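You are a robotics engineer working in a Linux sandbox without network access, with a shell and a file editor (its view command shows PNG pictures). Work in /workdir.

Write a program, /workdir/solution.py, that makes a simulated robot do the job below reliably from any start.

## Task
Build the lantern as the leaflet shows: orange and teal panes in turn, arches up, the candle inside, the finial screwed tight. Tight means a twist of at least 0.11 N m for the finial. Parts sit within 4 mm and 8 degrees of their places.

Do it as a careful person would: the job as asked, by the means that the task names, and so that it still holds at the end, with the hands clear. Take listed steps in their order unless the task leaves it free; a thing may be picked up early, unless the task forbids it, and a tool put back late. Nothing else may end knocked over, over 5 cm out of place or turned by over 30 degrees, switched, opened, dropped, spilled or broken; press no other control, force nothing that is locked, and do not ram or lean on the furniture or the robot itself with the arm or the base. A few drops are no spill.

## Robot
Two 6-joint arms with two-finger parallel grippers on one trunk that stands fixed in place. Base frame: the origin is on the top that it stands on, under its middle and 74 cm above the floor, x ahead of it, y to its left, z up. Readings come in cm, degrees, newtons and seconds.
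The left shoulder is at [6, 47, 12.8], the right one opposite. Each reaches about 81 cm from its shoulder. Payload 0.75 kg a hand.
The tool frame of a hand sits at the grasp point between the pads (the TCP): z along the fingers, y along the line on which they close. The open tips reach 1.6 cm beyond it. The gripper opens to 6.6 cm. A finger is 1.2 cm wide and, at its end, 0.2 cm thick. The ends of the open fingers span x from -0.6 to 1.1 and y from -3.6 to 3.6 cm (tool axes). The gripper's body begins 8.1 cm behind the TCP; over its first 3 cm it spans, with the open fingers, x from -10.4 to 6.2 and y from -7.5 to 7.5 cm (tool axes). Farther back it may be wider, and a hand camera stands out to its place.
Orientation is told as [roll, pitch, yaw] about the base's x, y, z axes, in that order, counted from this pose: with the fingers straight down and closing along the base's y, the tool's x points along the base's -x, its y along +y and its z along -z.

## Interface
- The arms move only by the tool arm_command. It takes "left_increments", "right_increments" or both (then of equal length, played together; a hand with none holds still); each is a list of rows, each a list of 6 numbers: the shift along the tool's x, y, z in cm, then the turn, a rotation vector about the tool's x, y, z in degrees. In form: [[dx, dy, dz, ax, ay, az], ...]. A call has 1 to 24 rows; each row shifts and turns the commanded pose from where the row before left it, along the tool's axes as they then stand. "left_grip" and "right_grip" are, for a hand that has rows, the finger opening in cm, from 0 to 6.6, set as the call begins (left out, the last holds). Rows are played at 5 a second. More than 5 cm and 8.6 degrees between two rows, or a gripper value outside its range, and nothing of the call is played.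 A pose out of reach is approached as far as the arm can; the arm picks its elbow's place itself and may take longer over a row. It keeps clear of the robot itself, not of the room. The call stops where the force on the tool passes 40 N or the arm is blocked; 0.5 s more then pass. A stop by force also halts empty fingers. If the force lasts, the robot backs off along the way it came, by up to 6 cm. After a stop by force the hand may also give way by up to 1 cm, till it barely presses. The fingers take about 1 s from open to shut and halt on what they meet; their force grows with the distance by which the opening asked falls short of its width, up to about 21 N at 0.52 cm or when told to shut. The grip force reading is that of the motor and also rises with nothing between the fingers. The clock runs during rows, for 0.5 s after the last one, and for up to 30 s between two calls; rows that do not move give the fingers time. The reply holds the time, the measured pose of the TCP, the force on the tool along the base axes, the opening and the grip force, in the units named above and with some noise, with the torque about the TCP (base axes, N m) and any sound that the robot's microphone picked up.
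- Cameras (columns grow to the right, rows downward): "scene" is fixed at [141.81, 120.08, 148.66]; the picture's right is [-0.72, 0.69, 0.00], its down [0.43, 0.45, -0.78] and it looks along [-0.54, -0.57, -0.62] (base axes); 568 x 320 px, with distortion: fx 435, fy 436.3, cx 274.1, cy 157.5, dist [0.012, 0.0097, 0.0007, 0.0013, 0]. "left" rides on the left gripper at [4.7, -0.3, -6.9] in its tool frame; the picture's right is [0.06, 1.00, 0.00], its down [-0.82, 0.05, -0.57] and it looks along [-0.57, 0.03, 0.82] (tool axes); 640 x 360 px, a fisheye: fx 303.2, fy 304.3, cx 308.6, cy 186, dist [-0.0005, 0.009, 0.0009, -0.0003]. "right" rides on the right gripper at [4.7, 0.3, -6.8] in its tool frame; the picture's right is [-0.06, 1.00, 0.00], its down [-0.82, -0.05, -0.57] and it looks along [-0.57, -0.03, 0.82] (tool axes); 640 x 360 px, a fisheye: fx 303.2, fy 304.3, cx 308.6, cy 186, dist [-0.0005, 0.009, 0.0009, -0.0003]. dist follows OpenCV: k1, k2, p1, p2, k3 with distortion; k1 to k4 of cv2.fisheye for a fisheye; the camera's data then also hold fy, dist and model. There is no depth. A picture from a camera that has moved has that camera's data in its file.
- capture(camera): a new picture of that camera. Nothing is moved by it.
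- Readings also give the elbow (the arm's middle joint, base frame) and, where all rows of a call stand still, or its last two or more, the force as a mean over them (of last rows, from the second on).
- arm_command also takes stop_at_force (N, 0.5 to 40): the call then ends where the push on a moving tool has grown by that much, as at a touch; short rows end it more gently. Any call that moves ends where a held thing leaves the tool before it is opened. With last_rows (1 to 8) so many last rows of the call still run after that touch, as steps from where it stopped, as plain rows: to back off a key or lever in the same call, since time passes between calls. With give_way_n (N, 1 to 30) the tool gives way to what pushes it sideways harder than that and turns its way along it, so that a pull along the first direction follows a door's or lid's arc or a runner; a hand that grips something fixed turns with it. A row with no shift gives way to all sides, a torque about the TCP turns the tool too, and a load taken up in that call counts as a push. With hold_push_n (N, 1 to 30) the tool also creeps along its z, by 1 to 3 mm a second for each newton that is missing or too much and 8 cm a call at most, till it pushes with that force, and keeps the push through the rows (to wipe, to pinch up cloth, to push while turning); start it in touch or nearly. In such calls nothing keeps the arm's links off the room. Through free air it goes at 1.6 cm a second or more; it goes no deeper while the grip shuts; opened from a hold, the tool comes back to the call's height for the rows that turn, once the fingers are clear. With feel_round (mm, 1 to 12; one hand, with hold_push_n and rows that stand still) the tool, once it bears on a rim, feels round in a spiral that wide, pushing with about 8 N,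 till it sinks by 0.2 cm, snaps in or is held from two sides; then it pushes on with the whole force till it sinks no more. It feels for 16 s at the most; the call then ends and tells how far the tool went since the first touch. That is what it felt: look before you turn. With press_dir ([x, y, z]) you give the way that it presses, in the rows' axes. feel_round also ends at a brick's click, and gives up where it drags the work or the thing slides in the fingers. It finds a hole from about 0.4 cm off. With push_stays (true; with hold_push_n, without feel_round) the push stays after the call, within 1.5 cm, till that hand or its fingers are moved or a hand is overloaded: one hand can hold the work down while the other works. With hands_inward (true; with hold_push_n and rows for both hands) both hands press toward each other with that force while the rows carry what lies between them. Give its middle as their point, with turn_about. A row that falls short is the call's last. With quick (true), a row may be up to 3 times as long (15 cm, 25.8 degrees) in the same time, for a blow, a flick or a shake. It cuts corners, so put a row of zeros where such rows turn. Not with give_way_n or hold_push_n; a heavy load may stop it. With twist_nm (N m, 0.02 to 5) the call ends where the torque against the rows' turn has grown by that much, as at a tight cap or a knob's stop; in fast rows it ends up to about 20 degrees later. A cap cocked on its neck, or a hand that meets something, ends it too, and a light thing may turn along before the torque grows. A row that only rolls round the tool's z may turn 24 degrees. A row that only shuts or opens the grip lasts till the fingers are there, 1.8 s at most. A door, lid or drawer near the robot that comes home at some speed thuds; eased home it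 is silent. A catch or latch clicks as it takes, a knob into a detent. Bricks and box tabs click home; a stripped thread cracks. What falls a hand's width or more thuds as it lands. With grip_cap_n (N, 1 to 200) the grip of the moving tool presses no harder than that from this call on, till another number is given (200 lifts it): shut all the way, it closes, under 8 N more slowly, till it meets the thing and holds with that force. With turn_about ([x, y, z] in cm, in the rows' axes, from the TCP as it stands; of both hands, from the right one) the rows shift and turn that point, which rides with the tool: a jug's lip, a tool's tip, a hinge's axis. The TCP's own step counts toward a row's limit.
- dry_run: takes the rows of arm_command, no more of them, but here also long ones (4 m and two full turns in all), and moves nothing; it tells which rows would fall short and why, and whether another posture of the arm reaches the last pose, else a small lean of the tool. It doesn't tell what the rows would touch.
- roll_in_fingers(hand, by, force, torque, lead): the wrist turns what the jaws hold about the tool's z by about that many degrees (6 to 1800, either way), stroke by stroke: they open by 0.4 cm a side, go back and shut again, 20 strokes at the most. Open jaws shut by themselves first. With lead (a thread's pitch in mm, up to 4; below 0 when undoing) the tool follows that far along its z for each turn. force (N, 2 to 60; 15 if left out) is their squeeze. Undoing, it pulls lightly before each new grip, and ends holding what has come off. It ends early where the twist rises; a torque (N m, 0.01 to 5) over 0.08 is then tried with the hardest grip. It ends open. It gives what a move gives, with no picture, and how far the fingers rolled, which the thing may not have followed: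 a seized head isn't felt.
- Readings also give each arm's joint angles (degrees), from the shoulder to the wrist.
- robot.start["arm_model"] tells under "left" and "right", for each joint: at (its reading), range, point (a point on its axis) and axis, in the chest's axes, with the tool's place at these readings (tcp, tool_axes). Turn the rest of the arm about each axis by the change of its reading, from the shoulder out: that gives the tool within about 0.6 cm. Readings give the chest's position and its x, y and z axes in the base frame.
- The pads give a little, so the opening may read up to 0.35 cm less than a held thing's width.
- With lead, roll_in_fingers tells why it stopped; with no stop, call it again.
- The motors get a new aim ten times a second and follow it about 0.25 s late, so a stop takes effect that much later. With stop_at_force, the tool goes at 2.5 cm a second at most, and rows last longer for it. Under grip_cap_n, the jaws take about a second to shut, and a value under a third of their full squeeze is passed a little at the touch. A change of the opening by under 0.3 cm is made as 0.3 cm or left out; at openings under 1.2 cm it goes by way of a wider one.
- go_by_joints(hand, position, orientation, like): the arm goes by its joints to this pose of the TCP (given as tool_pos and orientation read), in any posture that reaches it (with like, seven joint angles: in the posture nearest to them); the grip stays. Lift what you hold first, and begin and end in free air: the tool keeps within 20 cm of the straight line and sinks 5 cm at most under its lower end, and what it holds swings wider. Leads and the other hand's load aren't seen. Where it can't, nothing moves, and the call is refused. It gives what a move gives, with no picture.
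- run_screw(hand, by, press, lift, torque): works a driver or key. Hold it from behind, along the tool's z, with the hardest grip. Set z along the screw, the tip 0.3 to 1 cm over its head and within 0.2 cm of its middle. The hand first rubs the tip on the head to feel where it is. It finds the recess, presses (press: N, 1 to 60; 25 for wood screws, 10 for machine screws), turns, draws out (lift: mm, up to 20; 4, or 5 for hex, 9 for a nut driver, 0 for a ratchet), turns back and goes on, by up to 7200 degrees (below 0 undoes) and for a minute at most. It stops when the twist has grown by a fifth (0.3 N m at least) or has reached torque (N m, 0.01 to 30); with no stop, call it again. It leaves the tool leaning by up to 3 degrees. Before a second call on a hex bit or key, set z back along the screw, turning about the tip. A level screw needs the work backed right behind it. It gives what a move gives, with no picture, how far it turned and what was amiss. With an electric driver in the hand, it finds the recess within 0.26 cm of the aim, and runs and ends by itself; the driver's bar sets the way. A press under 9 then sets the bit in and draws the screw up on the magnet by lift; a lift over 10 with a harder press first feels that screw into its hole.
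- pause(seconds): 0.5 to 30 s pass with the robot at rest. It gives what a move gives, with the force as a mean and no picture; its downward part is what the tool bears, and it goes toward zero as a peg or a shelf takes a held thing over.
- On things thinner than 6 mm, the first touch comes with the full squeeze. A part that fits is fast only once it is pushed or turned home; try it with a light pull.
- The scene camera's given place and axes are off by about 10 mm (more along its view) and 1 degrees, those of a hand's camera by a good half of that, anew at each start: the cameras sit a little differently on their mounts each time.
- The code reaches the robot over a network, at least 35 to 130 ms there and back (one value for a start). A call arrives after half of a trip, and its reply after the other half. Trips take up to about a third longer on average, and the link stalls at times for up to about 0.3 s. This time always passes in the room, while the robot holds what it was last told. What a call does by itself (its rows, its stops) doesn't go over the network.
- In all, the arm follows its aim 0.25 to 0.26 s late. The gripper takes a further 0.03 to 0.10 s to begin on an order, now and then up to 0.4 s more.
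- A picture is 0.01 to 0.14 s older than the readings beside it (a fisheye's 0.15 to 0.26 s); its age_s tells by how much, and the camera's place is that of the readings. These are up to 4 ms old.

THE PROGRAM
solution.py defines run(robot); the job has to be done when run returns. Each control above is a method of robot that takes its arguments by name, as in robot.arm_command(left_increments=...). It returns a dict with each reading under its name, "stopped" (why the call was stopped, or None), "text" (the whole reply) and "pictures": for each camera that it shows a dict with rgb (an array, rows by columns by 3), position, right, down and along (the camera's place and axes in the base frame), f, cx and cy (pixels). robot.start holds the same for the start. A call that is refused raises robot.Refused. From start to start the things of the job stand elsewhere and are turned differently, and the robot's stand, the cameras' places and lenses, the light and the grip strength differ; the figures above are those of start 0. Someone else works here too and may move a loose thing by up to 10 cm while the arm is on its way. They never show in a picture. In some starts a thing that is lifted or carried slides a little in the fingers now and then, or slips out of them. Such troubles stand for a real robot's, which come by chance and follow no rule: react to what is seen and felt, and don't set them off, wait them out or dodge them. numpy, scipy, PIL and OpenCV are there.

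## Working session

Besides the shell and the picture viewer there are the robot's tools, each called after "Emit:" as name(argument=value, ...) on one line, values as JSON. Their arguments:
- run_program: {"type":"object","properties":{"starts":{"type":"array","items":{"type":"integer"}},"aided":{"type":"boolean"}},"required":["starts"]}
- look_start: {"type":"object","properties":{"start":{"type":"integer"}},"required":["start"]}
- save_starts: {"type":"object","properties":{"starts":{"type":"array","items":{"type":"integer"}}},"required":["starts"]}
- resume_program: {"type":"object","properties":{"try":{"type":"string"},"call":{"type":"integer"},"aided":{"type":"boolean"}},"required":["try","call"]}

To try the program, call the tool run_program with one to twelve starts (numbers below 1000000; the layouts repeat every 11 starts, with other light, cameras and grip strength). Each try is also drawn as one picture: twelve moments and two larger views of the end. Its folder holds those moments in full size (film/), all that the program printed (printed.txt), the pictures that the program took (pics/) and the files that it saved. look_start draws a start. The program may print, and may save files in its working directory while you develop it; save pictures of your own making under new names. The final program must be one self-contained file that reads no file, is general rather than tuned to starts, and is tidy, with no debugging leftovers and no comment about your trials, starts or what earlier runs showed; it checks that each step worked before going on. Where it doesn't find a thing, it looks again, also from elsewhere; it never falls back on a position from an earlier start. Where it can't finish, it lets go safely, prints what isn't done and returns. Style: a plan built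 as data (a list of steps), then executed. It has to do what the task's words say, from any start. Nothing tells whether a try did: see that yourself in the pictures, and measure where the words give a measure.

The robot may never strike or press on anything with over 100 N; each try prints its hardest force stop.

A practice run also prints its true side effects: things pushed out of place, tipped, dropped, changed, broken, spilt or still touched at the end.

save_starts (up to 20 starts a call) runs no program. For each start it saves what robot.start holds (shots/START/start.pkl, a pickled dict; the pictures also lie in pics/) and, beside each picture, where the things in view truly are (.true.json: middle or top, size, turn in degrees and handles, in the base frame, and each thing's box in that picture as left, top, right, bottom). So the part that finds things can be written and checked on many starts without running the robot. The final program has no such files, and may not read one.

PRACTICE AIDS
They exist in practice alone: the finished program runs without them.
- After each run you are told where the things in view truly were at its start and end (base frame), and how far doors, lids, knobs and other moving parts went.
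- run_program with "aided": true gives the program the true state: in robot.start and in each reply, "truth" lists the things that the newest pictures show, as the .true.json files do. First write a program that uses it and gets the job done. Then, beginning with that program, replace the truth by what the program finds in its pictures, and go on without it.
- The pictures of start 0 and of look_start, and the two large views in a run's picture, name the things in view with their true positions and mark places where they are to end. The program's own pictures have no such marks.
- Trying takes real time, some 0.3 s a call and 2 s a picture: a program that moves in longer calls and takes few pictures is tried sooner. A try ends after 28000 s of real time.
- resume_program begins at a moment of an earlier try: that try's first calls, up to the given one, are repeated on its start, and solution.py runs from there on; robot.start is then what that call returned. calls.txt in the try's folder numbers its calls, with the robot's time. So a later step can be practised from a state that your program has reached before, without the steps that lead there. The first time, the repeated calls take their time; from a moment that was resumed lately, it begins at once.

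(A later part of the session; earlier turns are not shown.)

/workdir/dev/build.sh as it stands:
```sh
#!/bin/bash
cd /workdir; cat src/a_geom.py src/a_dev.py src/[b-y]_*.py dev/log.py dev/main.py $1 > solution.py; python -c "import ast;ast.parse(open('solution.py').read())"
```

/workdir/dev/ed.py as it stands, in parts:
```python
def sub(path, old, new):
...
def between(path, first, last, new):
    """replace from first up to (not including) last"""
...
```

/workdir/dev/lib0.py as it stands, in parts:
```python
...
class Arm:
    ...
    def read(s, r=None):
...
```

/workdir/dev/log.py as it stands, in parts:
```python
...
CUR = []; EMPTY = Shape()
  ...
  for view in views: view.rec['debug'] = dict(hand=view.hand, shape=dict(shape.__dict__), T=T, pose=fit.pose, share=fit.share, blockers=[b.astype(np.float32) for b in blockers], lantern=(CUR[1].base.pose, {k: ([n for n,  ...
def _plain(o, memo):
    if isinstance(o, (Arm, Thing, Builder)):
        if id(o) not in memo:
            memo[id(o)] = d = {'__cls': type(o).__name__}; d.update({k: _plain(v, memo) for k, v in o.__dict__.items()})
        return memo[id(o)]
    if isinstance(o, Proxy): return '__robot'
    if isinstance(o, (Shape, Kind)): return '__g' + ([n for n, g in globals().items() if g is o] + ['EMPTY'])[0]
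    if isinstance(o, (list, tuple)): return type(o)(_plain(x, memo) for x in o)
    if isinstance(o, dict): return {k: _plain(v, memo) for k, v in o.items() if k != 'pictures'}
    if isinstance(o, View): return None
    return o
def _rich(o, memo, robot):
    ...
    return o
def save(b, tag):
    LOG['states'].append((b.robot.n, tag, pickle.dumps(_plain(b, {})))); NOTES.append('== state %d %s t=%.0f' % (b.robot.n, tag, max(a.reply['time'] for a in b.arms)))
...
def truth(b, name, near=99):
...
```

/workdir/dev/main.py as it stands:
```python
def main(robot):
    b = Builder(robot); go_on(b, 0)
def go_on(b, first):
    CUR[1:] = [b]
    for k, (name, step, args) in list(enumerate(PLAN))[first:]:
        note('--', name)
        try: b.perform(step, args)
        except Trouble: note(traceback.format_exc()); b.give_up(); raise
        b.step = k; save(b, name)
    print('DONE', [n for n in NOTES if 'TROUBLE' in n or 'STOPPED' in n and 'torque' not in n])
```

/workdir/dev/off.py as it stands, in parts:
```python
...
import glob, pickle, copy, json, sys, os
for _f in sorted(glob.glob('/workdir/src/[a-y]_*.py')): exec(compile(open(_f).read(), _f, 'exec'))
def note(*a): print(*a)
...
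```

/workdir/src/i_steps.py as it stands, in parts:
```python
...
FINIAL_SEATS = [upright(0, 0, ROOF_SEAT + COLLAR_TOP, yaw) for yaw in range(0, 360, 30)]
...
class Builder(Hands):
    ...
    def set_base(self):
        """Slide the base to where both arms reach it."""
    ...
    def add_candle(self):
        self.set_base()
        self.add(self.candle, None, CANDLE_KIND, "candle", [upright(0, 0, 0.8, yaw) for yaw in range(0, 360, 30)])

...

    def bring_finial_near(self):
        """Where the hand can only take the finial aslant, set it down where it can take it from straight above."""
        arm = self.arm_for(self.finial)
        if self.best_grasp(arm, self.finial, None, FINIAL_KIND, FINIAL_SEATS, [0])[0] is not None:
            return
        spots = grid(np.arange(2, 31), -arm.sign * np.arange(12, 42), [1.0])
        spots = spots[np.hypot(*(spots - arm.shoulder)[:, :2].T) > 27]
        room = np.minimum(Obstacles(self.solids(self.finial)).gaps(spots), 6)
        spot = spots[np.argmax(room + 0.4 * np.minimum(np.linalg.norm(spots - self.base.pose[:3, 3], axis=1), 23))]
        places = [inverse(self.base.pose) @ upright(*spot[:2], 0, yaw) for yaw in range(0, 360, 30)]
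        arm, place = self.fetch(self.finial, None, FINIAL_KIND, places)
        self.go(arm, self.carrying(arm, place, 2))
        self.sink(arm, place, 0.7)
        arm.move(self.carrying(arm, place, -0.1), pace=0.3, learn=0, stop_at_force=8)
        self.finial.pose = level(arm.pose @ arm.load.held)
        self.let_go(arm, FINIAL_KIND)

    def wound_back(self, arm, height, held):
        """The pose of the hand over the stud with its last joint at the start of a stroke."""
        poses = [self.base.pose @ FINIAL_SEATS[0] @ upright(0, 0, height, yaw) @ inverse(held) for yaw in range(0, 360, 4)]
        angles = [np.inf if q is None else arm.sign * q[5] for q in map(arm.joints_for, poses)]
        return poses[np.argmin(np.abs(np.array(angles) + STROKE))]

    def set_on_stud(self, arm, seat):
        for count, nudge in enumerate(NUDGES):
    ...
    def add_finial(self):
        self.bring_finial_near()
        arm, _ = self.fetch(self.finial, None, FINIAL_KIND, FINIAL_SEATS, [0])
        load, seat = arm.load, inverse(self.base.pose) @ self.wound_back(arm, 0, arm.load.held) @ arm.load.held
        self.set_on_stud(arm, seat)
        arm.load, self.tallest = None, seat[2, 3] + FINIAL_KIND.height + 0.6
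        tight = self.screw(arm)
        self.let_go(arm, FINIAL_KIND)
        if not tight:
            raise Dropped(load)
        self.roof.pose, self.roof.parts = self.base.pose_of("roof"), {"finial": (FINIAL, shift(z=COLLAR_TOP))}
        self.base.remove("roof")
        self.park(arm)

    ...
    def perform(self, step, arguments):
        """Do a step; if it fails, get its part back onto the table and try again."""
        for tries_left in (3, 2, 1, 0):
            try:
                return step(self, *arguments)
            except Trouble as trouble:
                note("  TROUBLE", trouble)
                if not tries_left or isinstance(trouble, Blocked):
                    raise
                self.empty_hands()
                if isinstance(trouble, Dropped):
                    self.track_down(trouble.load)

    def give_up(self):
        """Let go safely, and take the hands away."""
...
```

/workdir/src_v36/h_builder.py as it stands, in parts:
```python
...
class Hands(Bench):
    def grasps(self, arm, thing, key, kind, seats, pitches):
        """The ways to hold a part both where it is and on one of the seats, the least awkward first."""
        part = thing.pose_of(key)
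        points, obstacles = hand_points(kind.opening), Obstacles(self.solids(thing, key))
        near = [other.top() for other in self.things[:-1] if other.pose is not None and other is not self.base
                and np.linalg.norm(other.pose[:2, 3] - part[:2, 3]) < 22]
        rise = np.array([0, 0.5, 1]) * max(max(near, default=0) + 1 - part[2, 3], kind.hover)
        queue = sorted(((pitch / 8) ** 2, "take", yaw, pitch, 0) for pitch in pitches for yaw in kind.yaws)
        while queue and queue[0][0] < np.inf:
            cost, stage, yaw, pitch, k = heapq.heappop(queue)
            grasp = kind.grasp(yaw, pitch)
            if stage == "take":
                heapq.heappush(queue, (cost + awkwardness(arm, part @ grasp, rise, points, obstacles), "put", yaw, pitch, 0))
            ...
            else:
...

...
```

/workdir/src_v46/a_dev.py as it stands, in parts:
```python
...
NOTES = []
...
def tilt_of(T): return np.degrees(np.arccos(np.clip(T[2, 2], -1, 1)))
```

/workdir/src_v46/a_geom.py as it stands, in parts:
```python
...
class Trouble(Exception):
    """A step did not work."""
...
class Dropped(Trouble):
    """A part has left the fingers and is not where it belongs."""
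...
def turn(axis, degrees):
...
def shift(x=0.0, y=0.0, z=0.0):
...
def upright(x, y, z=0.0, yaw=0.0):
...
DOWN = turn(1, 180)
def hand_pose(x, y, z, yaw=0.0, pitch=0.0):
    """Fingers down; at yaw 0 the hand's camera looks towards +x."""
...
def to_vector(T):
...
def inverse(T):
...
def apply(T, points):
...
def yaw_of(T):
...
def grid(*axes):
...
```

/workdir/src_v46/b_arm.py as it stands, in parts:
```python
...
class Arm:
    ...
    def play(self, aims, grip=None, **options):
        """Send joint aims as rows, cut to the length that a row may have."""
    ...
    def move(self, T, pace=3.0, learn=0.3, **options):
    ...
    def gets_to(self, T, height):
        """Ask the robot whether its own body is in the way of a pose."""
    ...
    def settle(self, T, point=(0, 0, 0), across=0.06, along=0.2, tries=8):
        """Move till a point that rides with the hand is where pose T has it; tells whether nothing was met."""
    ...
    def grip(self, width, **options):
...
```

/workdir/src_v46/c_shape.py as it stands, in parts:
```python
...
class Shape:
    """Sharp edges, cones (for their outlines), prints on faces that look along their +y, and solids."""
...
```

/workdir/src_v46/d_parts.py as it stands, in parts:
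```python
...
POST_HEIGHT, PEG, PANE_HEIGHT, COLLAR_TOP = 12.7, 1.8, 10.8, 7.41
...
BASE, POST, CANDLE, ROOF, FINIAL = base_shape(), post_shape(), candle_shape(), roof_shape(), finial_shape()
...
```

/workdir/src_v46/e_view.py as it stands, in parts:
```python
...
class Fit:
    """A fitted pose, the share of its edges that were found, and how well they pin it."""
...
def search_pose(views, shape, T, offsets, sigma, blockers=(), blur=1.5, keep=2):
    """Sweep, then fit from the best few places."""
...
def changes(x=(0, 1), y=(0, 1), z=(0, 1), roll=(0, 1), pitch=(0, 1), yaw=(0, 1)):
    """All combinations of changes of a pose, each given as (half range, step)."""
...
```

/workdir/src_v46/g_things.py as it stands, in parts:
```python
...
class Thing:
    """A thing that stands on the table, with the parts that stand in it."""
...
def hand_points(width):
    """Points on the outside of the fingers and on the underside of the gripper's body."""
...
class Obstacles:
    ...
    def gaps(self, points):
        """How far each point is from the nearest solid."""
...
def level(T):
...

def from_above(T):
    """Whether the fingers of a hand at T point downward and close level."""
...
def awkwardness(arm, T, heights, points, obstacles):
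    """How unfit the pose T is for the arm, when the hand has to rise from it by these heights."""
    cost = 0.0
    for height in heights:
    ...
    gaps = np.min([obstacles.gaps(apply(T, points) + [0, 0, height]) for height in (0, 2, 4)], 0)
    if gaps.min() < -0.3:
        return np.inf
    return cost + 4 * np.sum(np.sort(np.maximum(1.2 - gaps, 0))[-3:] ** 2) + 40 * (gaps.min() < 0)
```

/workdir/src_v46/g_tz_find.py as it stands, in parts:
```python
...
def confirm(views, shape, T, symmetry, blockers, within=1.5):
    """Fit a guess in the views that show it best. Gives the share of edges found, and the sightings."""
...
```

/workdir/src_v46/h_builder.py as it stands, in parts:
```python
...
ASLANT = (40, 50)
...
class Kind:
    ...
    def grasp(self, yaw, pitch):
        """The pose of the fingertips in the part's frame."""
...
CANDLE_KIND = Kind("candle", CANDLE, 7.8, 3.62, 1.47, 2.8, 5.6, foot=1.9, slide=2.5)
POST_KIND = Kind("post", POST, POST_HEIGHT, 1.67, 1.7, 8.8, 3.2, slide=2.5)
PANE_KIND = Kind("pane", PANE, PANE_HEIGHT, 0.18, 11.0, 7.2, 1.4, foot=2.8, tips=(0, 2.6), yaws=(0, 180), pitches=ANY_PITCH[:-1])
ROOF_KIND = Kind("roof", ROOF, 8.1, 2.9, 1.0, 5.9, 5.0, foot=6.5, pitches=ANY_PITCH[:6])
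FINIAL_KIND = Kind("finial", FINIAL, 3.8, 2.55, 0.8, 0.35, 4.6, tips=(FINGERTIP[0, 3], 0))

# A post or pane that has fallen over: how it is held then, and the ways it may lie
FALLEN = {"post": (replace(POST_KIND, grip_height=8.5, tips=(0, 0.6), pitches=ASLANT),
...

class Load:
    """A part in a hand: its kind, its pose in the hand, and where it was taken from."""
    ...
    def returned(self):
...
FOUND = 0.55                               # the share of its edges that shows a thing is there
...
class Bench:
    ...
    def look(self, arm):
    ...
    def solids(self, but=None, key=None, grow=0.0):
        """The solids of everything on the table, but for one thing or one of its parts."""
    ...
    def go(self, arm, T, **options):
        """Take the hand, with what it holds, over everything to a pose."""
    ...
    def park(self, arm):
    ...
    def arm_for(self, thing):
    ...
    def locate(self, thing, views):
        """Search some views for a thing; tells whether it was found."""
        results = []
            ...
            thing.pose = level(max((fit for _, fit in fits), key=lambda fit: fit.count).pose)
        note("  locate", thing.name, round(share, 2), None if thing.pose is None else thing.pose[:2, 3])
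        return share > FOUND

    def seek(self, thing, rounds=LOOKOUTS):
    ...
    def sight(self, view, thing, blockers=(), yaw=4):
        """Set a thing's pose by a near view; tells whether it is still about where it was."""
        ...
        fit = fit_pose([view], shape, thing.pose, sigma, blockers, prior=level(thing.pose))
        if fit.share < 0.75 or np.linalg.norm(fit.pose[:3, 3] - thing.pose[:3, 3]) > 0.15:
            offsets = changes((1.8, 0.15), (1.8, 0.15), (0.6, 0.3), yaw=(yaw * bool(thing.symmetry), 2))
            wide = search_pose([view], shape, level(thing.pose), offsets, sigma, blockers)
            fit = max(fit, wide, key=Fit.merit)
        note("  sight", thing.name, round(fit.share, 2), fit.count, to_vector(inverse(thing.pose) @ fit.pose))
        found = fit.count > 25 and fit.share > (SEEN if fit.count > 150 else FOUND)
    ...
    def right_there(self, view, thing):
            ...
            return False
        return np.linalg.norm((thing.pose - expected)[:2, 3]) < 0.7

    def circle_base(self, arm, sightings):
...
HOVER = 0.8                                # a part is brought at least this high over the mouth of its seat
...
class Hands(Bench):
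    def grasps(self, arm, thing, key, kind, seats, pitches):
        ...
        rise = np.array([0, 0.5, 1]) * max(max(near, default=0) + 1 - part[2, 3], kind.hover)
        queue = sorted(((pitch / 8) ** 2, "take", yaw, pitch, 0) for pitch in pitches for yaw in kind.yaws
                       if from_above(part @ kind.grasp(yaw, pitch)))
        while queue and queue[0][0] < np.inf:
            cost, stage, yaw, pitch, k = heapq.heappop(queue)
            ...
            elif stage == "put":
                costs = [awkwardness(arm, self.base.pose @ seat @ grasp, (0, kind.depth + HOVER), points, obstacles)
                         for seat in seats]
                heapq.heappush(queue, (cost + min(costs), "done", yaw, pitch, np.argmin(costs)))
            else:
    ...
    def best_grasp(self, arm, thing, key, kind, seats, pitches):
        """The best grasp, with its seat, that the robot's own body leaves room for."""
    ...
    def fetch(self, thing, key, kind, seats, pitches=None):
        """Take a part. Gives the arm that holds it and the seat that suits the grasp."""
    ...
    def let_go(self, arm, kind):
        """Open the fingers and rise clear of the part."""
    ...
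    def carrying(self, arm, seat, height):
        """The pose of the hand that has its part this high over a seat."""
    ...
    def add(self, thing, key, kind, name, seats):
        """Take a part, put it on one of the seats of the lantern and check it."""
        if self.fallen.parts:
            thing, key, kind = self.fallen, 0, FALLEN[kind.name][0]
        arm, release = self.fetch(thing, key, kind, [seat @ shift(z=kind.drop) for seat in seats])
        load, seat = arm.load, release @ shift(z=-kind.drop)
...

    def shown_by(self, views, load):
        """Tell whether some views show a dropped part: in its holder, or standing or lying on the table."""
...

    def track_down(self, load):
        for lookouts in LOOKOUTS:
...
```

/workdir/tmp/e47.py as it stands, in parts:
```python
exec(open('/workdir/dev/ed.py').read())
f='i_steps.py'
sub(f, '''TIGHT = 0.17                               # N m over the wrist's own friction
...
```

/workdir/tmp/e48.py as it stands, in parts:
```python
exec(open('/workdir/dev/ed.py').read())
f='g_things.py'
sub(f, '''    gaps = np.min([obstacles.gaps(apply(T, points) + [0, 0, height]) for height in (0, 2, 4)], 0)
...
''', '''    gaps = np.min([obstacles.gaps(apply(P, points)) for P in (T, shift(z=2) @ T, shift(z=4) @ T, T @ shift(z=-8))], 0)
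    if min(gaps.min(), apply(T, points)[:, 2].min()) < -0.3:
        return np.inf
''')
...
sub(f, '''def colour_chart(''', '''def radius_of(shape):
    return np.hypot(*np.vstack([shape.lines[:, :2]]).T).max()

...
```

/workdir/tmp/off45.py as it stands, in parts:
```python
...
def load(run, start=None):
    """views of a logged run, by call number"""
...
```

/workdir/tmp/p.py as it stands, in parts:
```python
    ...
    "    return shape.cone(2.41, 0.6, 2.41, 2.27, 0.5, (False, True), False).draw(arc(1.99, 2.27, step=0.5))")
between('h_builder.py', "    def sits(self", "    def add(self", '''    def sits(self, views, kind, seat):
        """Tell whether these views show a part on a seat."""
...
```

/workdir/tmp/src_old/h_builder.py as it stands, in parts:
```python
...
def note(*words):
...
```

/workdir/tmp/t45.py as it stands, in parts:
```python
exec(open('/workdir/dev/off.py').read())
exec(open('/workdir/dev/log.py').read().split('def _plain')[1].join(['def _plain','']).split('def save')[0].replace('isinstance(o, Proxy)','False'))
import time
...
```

```bash
cd /workdir && sed -i 's/return np.hypot(\*np.vstack(\[shape.lines\[:, :2\]\]).T).max()/return np.hypot(*shape.lines[:, :2].T).max()/' tmp/e48.py && cat >> tmp/e48.py <<'EOF'
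f='h_builder.py'
between(f, '# A post or pane that has fallen over', 'class Load:', '''# A part that has fallen over: how it is held then, and the ways it may lie
CROSSWISE = dict(yaws=(0, 180), pitches=(-55, -65, -75, -85, -95, -105, 65, 75, 90, 105, 115))
FALLEN = {"post": (replace(POST_KIND, grip_height=8.5, tips=(0, 0.6), pitches=ASLANT),
                   [shift(z=0.88) @ turn(1, 90) @ upright(0, 0, -POST_HEIGHT / 2, roll) for roll in (0, 30, 60, 90)]),
          "pane": (replace(PANE_KIND, width=5.55, opening=6.6, grip_height=9.7, tips=(0, 0), depth=8.8, drop=2.2,
                           yaws=(90, 270), pitches=ASLANT),
                   [shift(z=0.135) @ turn(0, 90) @ shift(z=-PANE_HEIGHT / 2)]),
          "candle": (replace(CANDLE_KIND, grip_height=2.2, tips=(0, 0.7), opening=6.2, **CROSSWISE),
                     [shift(z=1.9) @ turn(1, 90) @ shift(z=-2.75)]),
          "finial": (replace(FINIAL_KIND, grip_height=0.2, tips=(0, 0.55), **CROSSWISE),
                     [shift(z=1.25) @ turn(1, 90) @ shift(z=-0.7)])}


''')
sub(f, '''FINIAL_KIND = Kind("finial", FINIAL, 3.8, 2.55, 0.8, 0.35, 4.6, tips=''', '''FINIAL_KIND = Kind("finial", FINIAL, 3.8, 2.55, 0.8, 0.35, 4.6, foot=1.3, tips=''')
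sub(f, '''        """Search some views for a thing; tells whether it was found."""''', '''        """Search some views for a thing. Gives the share of its edges that were found, or 0 if it is not there."""''')
sub(f, '''        note("  locate", thing.name, round(share, 2), None if thing.pose is None else thing.pose[:2, 3])
        return share > FOUND
''', '''        note("  locate", thing.name, round(share, 2), None if thing.pose is None else thing.pose[:2, 3])
        return share * (share > FOUND)
''')
sub(f, '''        if fit.share < 0.75 or np.linalg.norm(fit.pose[:3, 3] - thing.pose[:3, 3]) > 0.15:
            offsets = changes((1.8, 0.15), (1.8, 0.15), (0.6, 0.3), yaw=(yaw * bool(thing.symmetry), 2))
            wide = search_pose([view], shape, level(thing.pose), offsets, sigma, blockers)
            fit = max(fit, wide, key=Fit.merit)
''', '''        if fit.share < 0.75 or np.linalg.norm(fit.pose[:3, 3] - thing.pose[:3, 3]) > 0.15 or thing is self.fallen:
            offsets = changes((1.8, 0.15), (1.8, 0.15), (0.6, 0.3), yaw=(yaw * bool(thing.symmetry), 2))
            for end in (0, 180) if thing is self.fallen else (0,):
                wide = search_pose([view], shape, level(thing.pose) @ turn(2, end), offsets, sigma, blockers)
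                fit = max(fit, wide, key=Fit.merit)
''')
sub(f, '''        return np.linalg.norm((thing.pose - expected)[:2, 3]) < 0.7
''', '''        return np.linalg.norm((thing.pose - expected)[:2]) < 0.7
''')
sub(f, '''                costs = [awkwardness(arm, self.base.pose @ seat @ grasp, (0, kind.depth + HOVER), points, obstacles)
                         for seat in seats]
''', '''                costs = [awkwardness(arm, self.base.pose @ seat @ grasp, (0, kind.depth + HOVER), points, obstacles)
                         + 200 * (1 - seat[2, 2]) for seat in seats]
''')
between(f, '    def shown_by(self, views, load):', '    def track_down', '''    def set_aside(self, thing, key, kind, leans=(0,)):
        """Set a part down, leaning as little as can be, in a free spot where a hand can take it from straight above."""
        arm = self.arm_for(thing)
        spots = grid(np.arange(2, 31), -arm.sign * np.arange(12, 42), [1.0])
        spots = spots[np.hypot(*(spots - arm.shoulder)[:, :2].T) > 27]
        room = np.minimum(Obstacles(self.solids(thing)).gaps(spots), 6)
        x, y, _ = spots[np.argmax(room + 0.4 * np.minimum(np.linalg.norm(spots - self.base.pose[:3, 3], axis=1), 23))]
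        places = [inverse(self.base.pose) @ upright(x, y, kind.foot * np.sin(np.radians(lean)), yaw) @ turn(1, lean)
                  for yaw in range(0, 360, 30) for lean in leans]
        arm, place = self.fetch(thing, key, kind, places)
        T = self.carrying(arm, place, 0)
        note("  aside", x, y, to_vector(self.base.pose @ place)[2:], tilt_of(place).round(), tilt_of(T @ DOWN).round())
        self.go(arm, shift(z=2) @ T)
        arm.settle(shift(z=0.7) @ T, across=0.5, tries=3)
        arm.move(shift(z=-0.1) @ T, pace=0.3, learn=0, stop_at_force=8)
        note("  down", to_vector(inverse(T) @ arm.pose), (arm.pose - T)[2, 3].round(2))
        pose = level(arm.pose @ arm.load.held)
        self.let_go(arm, kind)
        return arm, pose

    def stand_up(self, thing):
        """If a candle or finial has fallen over, tip it back onto its foot."""
        if self.fallen.parts:
            kind = FALLEN[thing.name][0]
            arm, thing.pose = self.set_aside(self.fallen, 0, kind, (10, 20, 30, 40, 60, 90))
            self.go(arm, shift(z=kind.hover) @ level(thing.pose) @ kind.grasp(-yaw_of(thing.pose), 0), still=1)
            if not self.sight(self.look(arm), thing):
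                load, thing.pose = Load(kind, None, thing, None, thing.pose), None
                raise Dropped(load)

    def shown_by(self, views, load):
        """Tell whether some views show a dropped part: in its holder, or standing or lying on the table."""
        shape, name = load.kind.shape, load.kind.name
        if load.thing in (self.block, self.rack) and confirm(views, shape, load.origin, 120, self.solids(grow=0.05), 0.5)[0] > 0.65:
            load.returned()
            return True
        guesses = [Thing(name, Shape(), 360, {0: (shape, way)}) for way in (FALLEN[name][1] if name in FALLEN else ())]
        guesses += [thing for thing in self.loose if thing.name == name]
        shares = [self.locate(thing, views) for thing in guesses]
        best = guesses[np.argmax(shares)]
        if max(shares) and best not in self.loose:
            self.fallen.pose, self.fallen.parts, guesses[-1].pose = best.pose, best.parts, None
        return max(shares) > 0

''')
sub(f, '''        if self.fallen.parts:
            thing, key, kind = self.fallen, 0, FALLEN[kind.name][0]
''', '''        if self.fallen.parts:
            thing, key, kind = self.fallen, 0, FALLEN[kind.name][0]
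''')
f='i_steps.py'
between(f, '    def bring_finial_near(self):', '    def wound_back', '')
sub(f, '''        self.bring_finial_near()
''', '''        """The finial has to be taken from straight above; where it cannot be, it is first moved aside."""
        self.stand_up(self.finial)
        if self.best_grasp(self.arm_for(self.finial), self.finial, None, FINIAL_KIND, FINIAL_SEATS, [0])[0] is None:
            _, self.finial.pose = self.set_aside(self.finial, None, FINIAL_KIND)
''')
sub(f, '''        self.set_base()
        self.add(self.candle''', '''        self.stand_up(self.candle)
        self.set_base()
        self.add(self.candle''')
EOF
python tmp/e48.py && grep -n "foot" src/*.py | grep -v "^src/h_builder.py.*#" | cut -c1-170
```

```text
src/g_tz_find.py:24:    """Rate each place for each of some shapes of a coloured thing, by its footprint."""
src/h_builder.py:37:CANDLE_KIND = Kind("candle", CANDLE, 7.8, 3.62, 1.47, 2.8, 5.6, foot=1.9, slide=2.5)
src/h_builder.py:39:PANE_KIND = Kind("pane", PANE, PANE_HEIGHT, 0.18, 11.0, 7.2, 1.4, foot=2.8, tips=(0, 2.6), yaws=(0, 180), pitches=ANY_PITCH[:-1])
src/h_builder.py:40:ROOF_KIND = Kind("roof", ROOF, 8.1, 2.9, 1.0, 5.9, 5.0, foot=6.5, pitches=ANY_PITCH[:6])
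src/h_builder.py:41:FINIAL_KIND = Kind("finial", FINIAL, 3.8, 2.55, 0.8, 0.35, 4.6, foot=1.3, tips=(FINGERTIP[0, 3], 0))
src/h_builder.py:455:        """Look from the side at how high over its seat the highest point of the part's foot is."""
src/h_builder.py:460:        return miss[2] + arm.load.kind.foot * np.radians(np.hypot(*miss[3:5]))
src/h_builder.py:530:        places = [inverse(self.base.pose) @ upright(x, y, kind.foot * np.sin(np.radians(lean)), yaw) @ turn(1, lean)
src/h_builder.py:544:        """If a candle or finial has fallen over, tip it back onto its foot."""
```

```bash
cd /workdir
sed -n 520,585p src/h_builder.py; grep -n "def add_finial" -A22 src/i_steps.py
```

```text
        self.base.parts[name] = kind.shape, seat
        self.park(arm)

    def set_aside(self, thing, key, kind, leans=(0,)):
        """Set a part down, leaning as little as can be, in a free spot where a hand can take it from straight above."""
        arm = self.arm_for(thing)
        spots = grid(np.arange(2, 31), -arm.sign * np.arange(12, 42), [1.0])
        spots = spots[np.hypot(*(spots - arm.shoulder)[:, :2].T) > 27]
        room = np.minimum(Obstacles(self.solids(thing)).gaps(spots), 6)
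        x, y, _ = spots[np.argmax(room + 0.4 * np.minimum(np.linalg.norm(spots - self.base.pose[:3, 3], axis=1), 23))]
        places = [inverse(self.base.pose) @ upright(x, y, kind.foot * np.sin(np.radians(lean)), yaw) @ turn(1, lean)
                  for yaw in range(0, 360, 30) for lean in leans]
        arm, place = self.fetch(thing, key, kind, places)
        T = self.carrying(arm, place, 0)
        note("  aside", x, y, to_vector(self.base.pose @ place)[2:], tilt_of(place).round(), tilt_of(T @ DOWN).round())
        self.go(arm, shift(z=2) @ T)
        arm.settle(shift(z=0.7) @ T, across=0.5, tries=3)
        arm.move(shift(z=-0.1) @ T, pace=0.3, learn=0, stop_at_force=8)
        note("  down", to_vector(inverse(T) @ arm.pose), (arm.pose - T)[2, 3].round(2))
        pose = level(arm.pose @ arm.load.held)
        self.let_go(arm, kind)
        return arm, pose

    def stand_up(self, thing):
        """If a candle or finial has fallen over, tip it back onto its foot."""
        if self.fallen.parts:
            kind = FALLEN[thing.name][0]
            arm, thing.pose = self.set_aside(self.fallen, 0, kind, (10, 20, 30, 40, 60, 90))
            self.go(arm, shift(z=kind.hover) @ level(thing.pose) @ kind.grasp(-yaw_of(thing.pose), 0), still=1)
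            if not self.sight(self.look(arm), thing):
                load, thing.pose = Load(kind, None, thing, None, thing.pose), None
                raise Dropped(load)

    def shown_by(self, views, load):
        """Tell whether some views show a dropped part: in its holder, or standing or lying on the table."""
        shape, name = load.kind.shape, load.kind.name
        if load.thing in (self.block, self.rack) and confirm(views, shape, load.origin, 120, self.solids(grow=0.05), 0.5)[0] > 0.65:
            load.returned()
            return True
        guesses = [Thing(name, Shape(), 360, {0: (shape, way)}) for way in (FALLEN[name][1] if name in FALLEN else ())]
        guesses += [thing for thing in self.loose if thing.name == name]
        shares = [self.locate(thing, views) for thing in guesses]
        best = guesses[np.argmax(shares)]
        if max(shares) and best not in self.loose:
            self.fallen.pose, self.fallen.parts, guesses[-1].pose = best.pose, best.parts, None
        return max(shares) > 0

    def track_down(self, load):
        for lookouts in LOOKOUTS:
            for arm in self.arms if load.origin[1, 3] > 0 else self.arms[::-1]:
                if self.shown_by(self.look_round(arm, lookouts), load):
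                    return
        raise Trouble("the %s is not seen in its place, nor where it can be taken from" % load.kind.name)


138:    def add_finial(self):
139-        """The finial has to be taken from straight above; where it cannot be, it is first moved aside."""
140-        self.stand_up(self.finial)
141-        if self.best_grasp(self.arm_for(self.finial), self.finial, None, FINIAL_KIND, FINIAL_SEATS, [0])[0] is None:
142-            _, self.finial.pose = self.set_aside(self.finial, None, FINIAL_KIND)
143-        arm, _ = self.fetch(self.finial, None, FINIAL_KIND, FINIAL_SEATS, [0])
144-        load, seat = arm.load, inverse(self.base.pose) @ self.wound_back(arm, 0, arm.load.held) @ arm.load.held
145-        self.set_on_stud(arm, seat)
146-        arm.load, self.tallest = None, seat[2, 3] + FINIAL_KIND.height + 0.6
147-        tight = self.screw(arm)
148-        self.let_go(arm, FINIAL_KIND)
149-        if not tight:
150-            raise Dropped(load)
151-        self.roof.pose, self.roof.parts = self.base.pose_of("roof"), {"finial": (FINIAL, shift(z=COLLAR_TOP))}
152-        self.base.remove("roof")
153-        self.park(arm)
154-
155-    def stroke(self, arm, idle):
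156-        """One clockwise stroke, in small steps while the twist is up. Tells whether the finial got tight."""
157-        while arm.angle < STROKE - 1:
158-            free = arm.spin(min(arm.angle + 75, STROKE), 3.5, twist_nm=0.07)
159-            if free and (len(idle) < 4 or arm.twist < np.median(idle) + 0.065):
160-                idle.append(arm.twist)
```

```bash
cd /workdir && cat > tmp/e49.py <<'EOF'
exec(open('/workdir/dev/ed.py').read())
f='h_builder.py'
between(f, '    def stand_up(self, thing):', '    def shown_by', '')
sub(f, '''        return arm, pose

''', '''        return pose

''')
sub(f, '''        """Set a part down, leaning as little as can be, in a free spot where a hand can take it from straight above."""
''', '''        """Set a part down in a free spot within easy reach, leaning as little as can be. Gives its new pose."""
''')
sub(f, '''        raise Trouble("the %s is not seen in its place, nor where it can be taken from" % load.kind.name)
''', '''        raise Trouble("the %s is not seen in its place, nor where it can be taken from" % load.kind.name)

    def recover(self, load):
        """Find a dropped part. A candle or finial that lies on its side is tipped back onto its foot."""
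        for attempt in range(5):
            self.track_down(load)
            if not self.fallen.parts or load.kind.shape not in (CANDLE, FINIAL):
                return
            with suppress(Dropped):
                self.set_aside(self.fallen, 0, FALLEN[load.kind.name][0], leans=(10, 20, 30, 40, 60, 90))
        raise Trouble("the %s cannot be stood up" % load.kind.name)
''')
sub(f, '''        queue = sorted(((pitch / 8) ** 2, "take", yaw, pitch, 0) for pitch in pitches for yaw in kind.yaws
                       if from_above(part @ kind.grasp(yaw, pitch)))
''', '''        queue = sorted(((pitch / 8) ** 2, "take", yaw, pitch, 0) for pitch in pitches for yaw in kind.yaws)
''')
f='i_steps.py'
sub(f, '''        self.stand_up(self.finial)
''', '')
sub(f, '''        self.stand_up(self.candle)
''', '')
sub(f, '_, self.finial.pose = self.set_aside', 'self.finial.pose = self.set_aside')
sub(f, 'self.track_down(trouble.load)', 'self.recover(trouble.load)')
f='g_things.py'
between(f, 'def from_above(T):', '    cost = 0.0', '''def from_above(T, points):
    """Whether the fingers of a hand at T point downward and close level, with its points clear of the table."""
    return T[2, 2] < -0.6 and abs(T[2, 1]) < 0.135 and np.min(apply(T, points)[:, 2] + 0.13 * points[:, 2]) > -0.3


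def awkwardness(arm, T, heights, points, obstacles):
    """How unfit the pose T is for the arm, when the hand has to rise from it by these heights."""
    if not from_above(T, points):
        return np.inf
''')
sub(f, '''    if min(gaps.min(), apply(T, points)[:, 2].min()) < -0.3:
''', '''    if gaps.min() < -0.3:
''')
sub(f, '+ 40 * (gaps.min() < 0)', '+ 400 * (gaps.min() < 0)')
EOF
python tmp/e49.py && grep -n "from_above" src/*.py dev/*.py | cut -c1-120; cat dev/sim.py | head -60
```

```text
src/g_things.py:85:def from_above(T, points):
src/g_things.py:92:    if not from_above(T, points):
"""kinematic dry run of the planner: perfect arm, perfect sight"""
exec(open('/workdir/dev/off.py').read())
import time
LAY={}; V=len(sys.argv)>2
for st in range(110,121):
    L=pickle.load(open('/workdir/runs/028_start%d/log.pkl'%st,'rb')); tr={}
    for t in L['start']['truth']+[t for r in L['views'] for t in r['truth'] or []]: tr[t['name'], round(t['centre'][0]), round(t['centre'][1])] = t
    tr=list(tr.values()); g=lambda n:[t for t in tr if n in t['name']]; P=lambda n:upright(*np.mean([t['centre'][:2] for t in g(n)],0),0,g(n)[0]['yaw'])
    LAY[st%11]=dict(start=L['start'],base=P('lantern base'),candle=P('candle'),finial=P('finial'),roof=P('roof'),block=P('lantern post'),rack=P(' pane'))
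class Sim(Builder):
    def look(s,arm): arm.hand=arm.pose; return arm
    def sight(s,*a,**k): return True
    def see_part(s,v,thing,key,kind): s.kind=kind; s.ex=(thing,key); return thing.pose_of(key)
    def see_load(s,*a): return 1.0
    def side_view(s,*a): return None
    def check(s,*a): return True
    def screw(s,*a): return True
    def straighten_roof(s): pass
    def locate(s,*a): return True
def play(self,aims,grip=None,**o):
    b=self.b
    if grip is not None: self.width=grip if grip else (b.kind.width if b.kind else self.width-1.5)
    obs=Obstacles(b.solids(*b.ex) if b.ex[1] in b.ex[0].parts or b.ex[1] is None else b.solids()); hp=hand_points(self.width); other=b.arms[self is b.arms[0]]
    for aim in aims:
        for q in np.linspace(self.q,aim,3)[1:]:
            P=self.pose_at(q); b.gap=min(b.gap,obs.gaps(apply(P,hp)).min()) if b.kind else b.gap; b.lean[self.sign>0]=max(b.lean[self.sign>0],self.lean(q))
            if V and b.kind and obs.gaps(apply(P,hp)).min()<-0.25: print('   hand',b.step,P[:3,3].round(1),apply(P,hp)[obs.gaps(apply(P,hp)).argmin()].round(1),obs.gaps(apply(P,hp)).min().round(1))
            if V and self.load and np.linalg.norm((P-self.pose)[:2,3])>0.3 and len(aims)>6:
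                pts=apply(P@self.load.held,self.load.kind.shape.lines[::3,:3]); g=obs.gaps(pts)
                if g.min()<0.3: print('   load',b.step,P[:3,3].round(1),pts[g.argmin()].round(1),g.min().round(1))
            if self.load and np.linalg.norm((P-self.pose)[:2,3])>0.3 and len(aims)>6: b.lgap=min(b.lgap,obs.gaps(apply(P@self.load.held,self.load.kind.shape.lines[::3,:3])).min())
            g=Obstacles(moved_solids(other.pose,[HAND_HULL])).gaps(apply(P,hp)).min(); b.agap=min(b.agap,g)
            if V and g<2.5: print('   arms',b.step,self.side,self.load is not None,P[:3,3].round(1),other.pose[:3,3].round(1),g.round(1))
        self.q=self.aim=aim.copy()
    self.reply={'stopped':None,self.side+'_wrist_force':[0,0,0]}; return True
Arm.play=play; Arm.gets_to=lambda *a: True
def simulate(k,lay,verbose=False):
    global note
    out=[]; note=lambda *a:out.append(a)
    b=Sim(FakeRobot(lay['start'])); b.kind=None; b.ex=(Thing('',MAST,0),None); b.lean=[0,0]; b.agap=99; b.gap=b.lgap=9
    for n in ('base','candle','finial','roof','block','rack'): getattr(b,n).pose=lay[n].copy()
    for a in b.arms: a.b=b
    b.colours={i:'orange' if r<3 else 'teal' for r,i in enumerate(sorted(range(6),key=lambda i:abs(b.rack.pose_of(i)[1,3])))}
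    for a in sorted(b.arms,key=lambda a:-abs(a.pose[1,3])): b.park(a)
    for a in b.arms:
        for l in LOOKOUTS: b.look_round(a,l)
    line='%s survey lean %.1f'%(k,max(b.lean))
    for a in b.arms: a.room=MOST_ROOM if -a.sign*lay['start']['pictures']['scene']['position'][1]>70 else 10 if (a is b.arm_for(b.rack))!=(k==7) else 13.5
    line+=' room%s'%[a.room for a in b.arms]; t0=time.time()
    for name,f,args in PLAN[1:]:
        b.gap=b.lgap=9; out.clear(); b.step=name
        try: getattr(b,f.__name__)(*args)
        except Trouble as e: import traceback; line+=' TROUBLE %s %s'%(name,[(f.name,f.lineno) for f in traceback.extract_tb(e.__traceback__)][2:]); break
        G=[o for o in out if o[0]=='  grasp']
        if name=='set the base': line+=' base%s'%np.r_[b.base.pose[:2,3],wrap(yaw_of(b.base.pose)-yaw_of(lay['base']))].round(1)
        elif G: line+=' %s%s:%.0f/p%d'%(name.split()[-1][0] if name[:3]=='the' else name[0],'*'*(len(G)-1),G[-1][1],G[-1][2])+('!h%.1f'%b.gap if b.gap<0.25 else '')+('!l%.1f'%b.lgap if b.lgap<0.3 else '')+''.join('<%.1f>'%o[1] for o in out if o[0]=='  watch')
    print(line,'lean',np.round(b.lean,1),'arms %.0f'%b.agap,'%.0fs'%(time.time()-t0),flush=True)
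if __name__=='__main__':
    for k in eval(sys.argv[1]): simulate(k,LAY[k])
```

```bash
cd /workdir && sed -i 's/    def straighten_roof(s): pass/    def straighten_roof(s): pass\n    def check_finial(s): pass/' dev/sim.py && mkdir -p tmp/old && sed 's#/workdir/src/#/workdir/src_v46/#' dev/off.py > tmp/old/off.py && sed 's#/workdir/dev/off.py#/workdir/tmp/old/off.py#' dev/sim.py > tmp/old/sim.py && (OMP_NUM_THREADS=1 python tmp/old/sim.py "range(11)" > tmp/sim_old.txt 2>&1 &  OMP_NUM_THREADS=1 python dev/sim.py "range(11)" > tmp/sim_new.txt 2>&1; wait); python - <<'EOF'
a=open('/workdir/tmp/sim_old.txt').read().strip().split('\n'); b=open('/workdir/tmp/sim_new.txt').read().strip().split('\n')
print(len(a),len(b)); print(b[0])
for x,y in zip(a,b):
    X,Y=x.split(),y.split()
    print(X[0],[(p,q) for p,q in zip(X[:-1],Y[:-1]) if p!=q], X[-1],Y[-1])
EOF
```

```text
11 11
0 survey lean 9.5 room[10, 13.5] base[17.2  0.7 -0. ] c:0/p0<1.9> p:2/p5<1.4> p:1/p-5<1.8> p:1/p5<1.4> p:0/p0<1.7> p:0/p0<1.8> p:0/p0<1.6> o:4/p-5<2.4> o:7/p-10<2.0> o:3/p0<2.4> t:3/p0<2.0> t:7/p10<2.2> t:0/p0<2.5> r*:0/p5<2.2> f*:0/p0<1.4> lean [10.2 13.8] arms 3 15s
0 [] 16s 15s
1 [] 11s 12s
2 [] 13s 14s
3 [] 13s 15s
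4 [] 18s 14s
5 [] 13s 28s
6 [('o:9/p15<2.2>', 'o:10/p-15<2.1>'), ('3', '4')] 11s 14s
7 [] 12s 17s
8 [('p:1/p5<1.6>', 'p:1/p5<1.7>')] 13s 13s
9 [] 13s 12s
10 [] 17s 13s
```

```bash
cd /workdir && cat > tmp/t46.py <<'EOF'
exec(open('/workdir/dev/off.py').read())
exec(open('/workdir/dev/log.py').read().split('def _plain')[1].join(['def _plain','']).split('def save')[0].replace('isinstance(o, Proxy)','False'))
import time,re
EMPTY=Shape()
def note(*a): pass
for run,start in eval(sys.argv[1]):
    L,V=load(run,start); n0=L['states'][0][0]
    b=_rich(pickle.loads(L['states'][0][2]),{},None); arms={a.side:a for a in b.arms}
    views=[]
    for side in arms:
        ns=[n for n in V.ns if 0<n<=n0 and V.recs[n]['side']==side][:5]
        for n in ns: v=V[n]; v.arm=arms[side]; v.locate(); views.append(v)
    line='%d'%start
    for th in b.loose:
        was=th.pose; th.pose=None; t=time.time(); s=b.locate(th,views)
        line+=' %s %.2f d%.1f'%(th.name[-5:],s,np.linalg.norm((th.pose-was)[:2]) if s else -1); 
        if th.name in FALLEN:
            th.pose=None; g=Thing(th.name,Shape(),360,{0:(th.body,FALLEN[th.name][1][0])}); t=time.time(); own=[v for v in views if v.arm is arms['left' if was[1,3]>0 else 'right']]
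            F0=FOUND; FOUND=0; s2=b.locate(g,own); FOUND=F0
            line+=' [lying %.2f d%.0f %.0fs]'%(s2,np.linalg.norm((g.pose-was)[:2,3]),time.time()-t)
        th.pose=was
    print(line,flush=True)
EOF
(OMP_NUM_THREADS=1 python tmp/t46.py "[(46,275),(46,276),(46,277),(45,278),(46,279),(46,280)]" > tmp/a.txt 2>&1 & OMP_NUM_THREADS=1 python tmp/t46.py "[(47,281),(47,282),(47,283),(47,284),(47,285),(48,288)]" > tmp/b.txt 2>&1; wait); cat tmp/a.txt tmp/b.txt
```

```text
275  rack 0.83 d0.0 block 0.80 d0.0 roof 0.87 d0.0 inial 0.83 d0.0 [lying 0.35 d16 19s] andle 0.87 d0.0 [lying 0.25 d26 22s]
276  rack 0.79 d0.0 block 0.78 d0.0 roof 0.83 d0.0 inial 0.80 d0.0 [lying 0.44 d1 23s] andle 0.91 d0.0 [lying 0.39 d27 21s]
277  rack 0.81 d0.0 block 0.82 d0.0 roof 0.85 d0.0 inial 0.83 d0.0 [lying 0.54 d0 24s] andle 0.82 d0.0 [lying 0.28 d43 19s]
278  rack 0.82 d0.0 block 0.82 d0.0 roof 0.85 d0.0 inial 0.91 d0.0 [lying 0.26 d28 17s] andle 0.83 d0.0 [lying 0.59 d40 17s]
279  rack 0.75 d0.0 block 0.83 d0.0 roof 0.90 d0.0 inial 0.87 d0.0 [lying 0.38 d27 20s] andle 0.76 d0.0 [lying 0.57 d32 20s]
280  rack 0.82 d0.0 block 0.78 d0.0 roof 0.86 d0.0 inial 0.78 d0.0 [lying 0.42 d20 21s] andle 0.81 d0.0 [lying 0.34 d30 21s]
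281  rack 0.71 d0.0 block 0.81 d0.0 roof 0.84 d0.0 inial 0.79 d0.0 [lying 0.50 d1 19s] andle 0.84 d0.0 [lying 0.54 d21 27s]
282  rack 0.87 d0.0 block 0.80 d0.0 roof 0.86 d0.0 inial 0.72 d0.0 [lying 0.46 d1 20s] andle 0.74 d0.0 [lying 0.49 d1 23s]
283  rack 0.81 d0.0 block 0.82 d0.0 roof 0.87 d0.0 inial 0.81 d0.0 [lying 0.14 d29 20s] andle 0.71 d0.0 [lying 0.44 d23 23s]
284  rack 0.78 d0.0 block 0.82 d0.0 roof 0.86 d0.0 inial 0.81 d0.0 [lying 0.51 d0 18s] andle 0.89 d0.0 [lying 0.40 d24 19s]
285  rack 0.76 d0.0 block 0.80 d0.0 roof 0.82 d0.0 inial 0.83 d0.0 [lying 0.27 d12 22s] andle 0.81 d0.0 [lying 0.36 d17 19s]
288  rack 0.65 d0.0 block 0.78 d0.0 roof 0.81 d0.0 inial 0.85 d0.0 [lying 0.37 d1 25s] andle 0.84 d0.0 [lying 0.30 d23 22s]
```

```bash
cd /workdir && cat > tmp/stand.py <<'EOF'
def main(robot):
    b = Builder(robot); CUR[1:] = [b]
    b.perform(Builder.survey, ()); save(b, 'survey')
    rng = np.random.default_rng(int(abs(b.base.pose[0, 3]) * 1000))
    for thing, kind in ((b.finial, FINIAL_KIND), (b.finial, FINIAL_KIND), (b.candle, CANDLE_KIND), (b.finial, FINIAL_KIND)):
        note('-- tip', kind.name)
        try:
            here = inverse(b.base.pose) @ thing.pose
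            arm, _ = b.fetch(thing, None, kind, [here]); load = arm.load
            spots = grid(np.arange(4, 28), -arm.sign * np.arange(10, 40), [1.0]); spots = spots[np.hypot(*(spots - arm.shoulder)[:, :2].T) > 22]
            room = Obstacles(b.solids()).gaps(spots); spots = spots[room > min(5, room.max() - 0.5)]
            for _ in range(300):
                s = spots[rng.integers(len(spots))]; T = hand_pose(s[0], s[1], 6 + 3 * rng.random(), 360 * rng.random(), -50)
                if awkwardness(arm, T, (0, 6), hand_points(6), Obstacles(b.solids())) < 6 and arm.gets_to(T, 20): break
            b.go(arm, T, still=1); arm.load = None; arm.grip(6.6); arm.play([arm.aim] * 5); b.park(arm)
            b.look(arm); before = truth(b, kind.name); n = robot.n
            b.recover(load); b.park(arm); b.look(arm)
            print(kind.name, 'calls', n, robot.n, 'before', [(t[0], t[2]) for t in before], 'after', [(t[0], t[2]) for t in truth(b, kind.name)], 'believed', thing.pose[:2, 3].round(1))
        except Trouble as e:
            note(traceback.format_exc()); print(kind.name, robot.n, 'TROUBLE', e); b.give_up(); b.fallen.parts = {}
            if thing.pose is None: break
        save(b, kind.name)
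    print([n[:90] for n in NOTES if 'STOPPED' in n or 'MISSED' in n])
EOF
dev/build.sh tmp/stand.py; tail -8 dev/log.py
```

```text
def truth(b, name, near=99):
    return [(t['centre'], t['yaw'], t['tilt'], t['foot_top_z']) for t in b.robot.last.get('truth', []) if name in t['name'] and abs(t['centre'][1]) < near]
def extra(arm): return [l for l in arm.reply['text'].split('\n') if not l.startswith(('left_', 'right_', 'time', 'chest', 'left joints', 'right joints'))]
def run(robot):
    robot = Proxy(robot); CUR[:] = [robot]; LOG['start'] = dict(robot.start, pictures={k: {a: c for a, c in p.items() if a != 'rgb'} for k, p in robot.start['pictures'].items()})
    try: main(robot)
    except Exception: note(traceback.format_exc()); print([n for n in NOTES if '--' in n[:6]][-1:], traceback.format_exc()[-260:])
    finally: dump()
```

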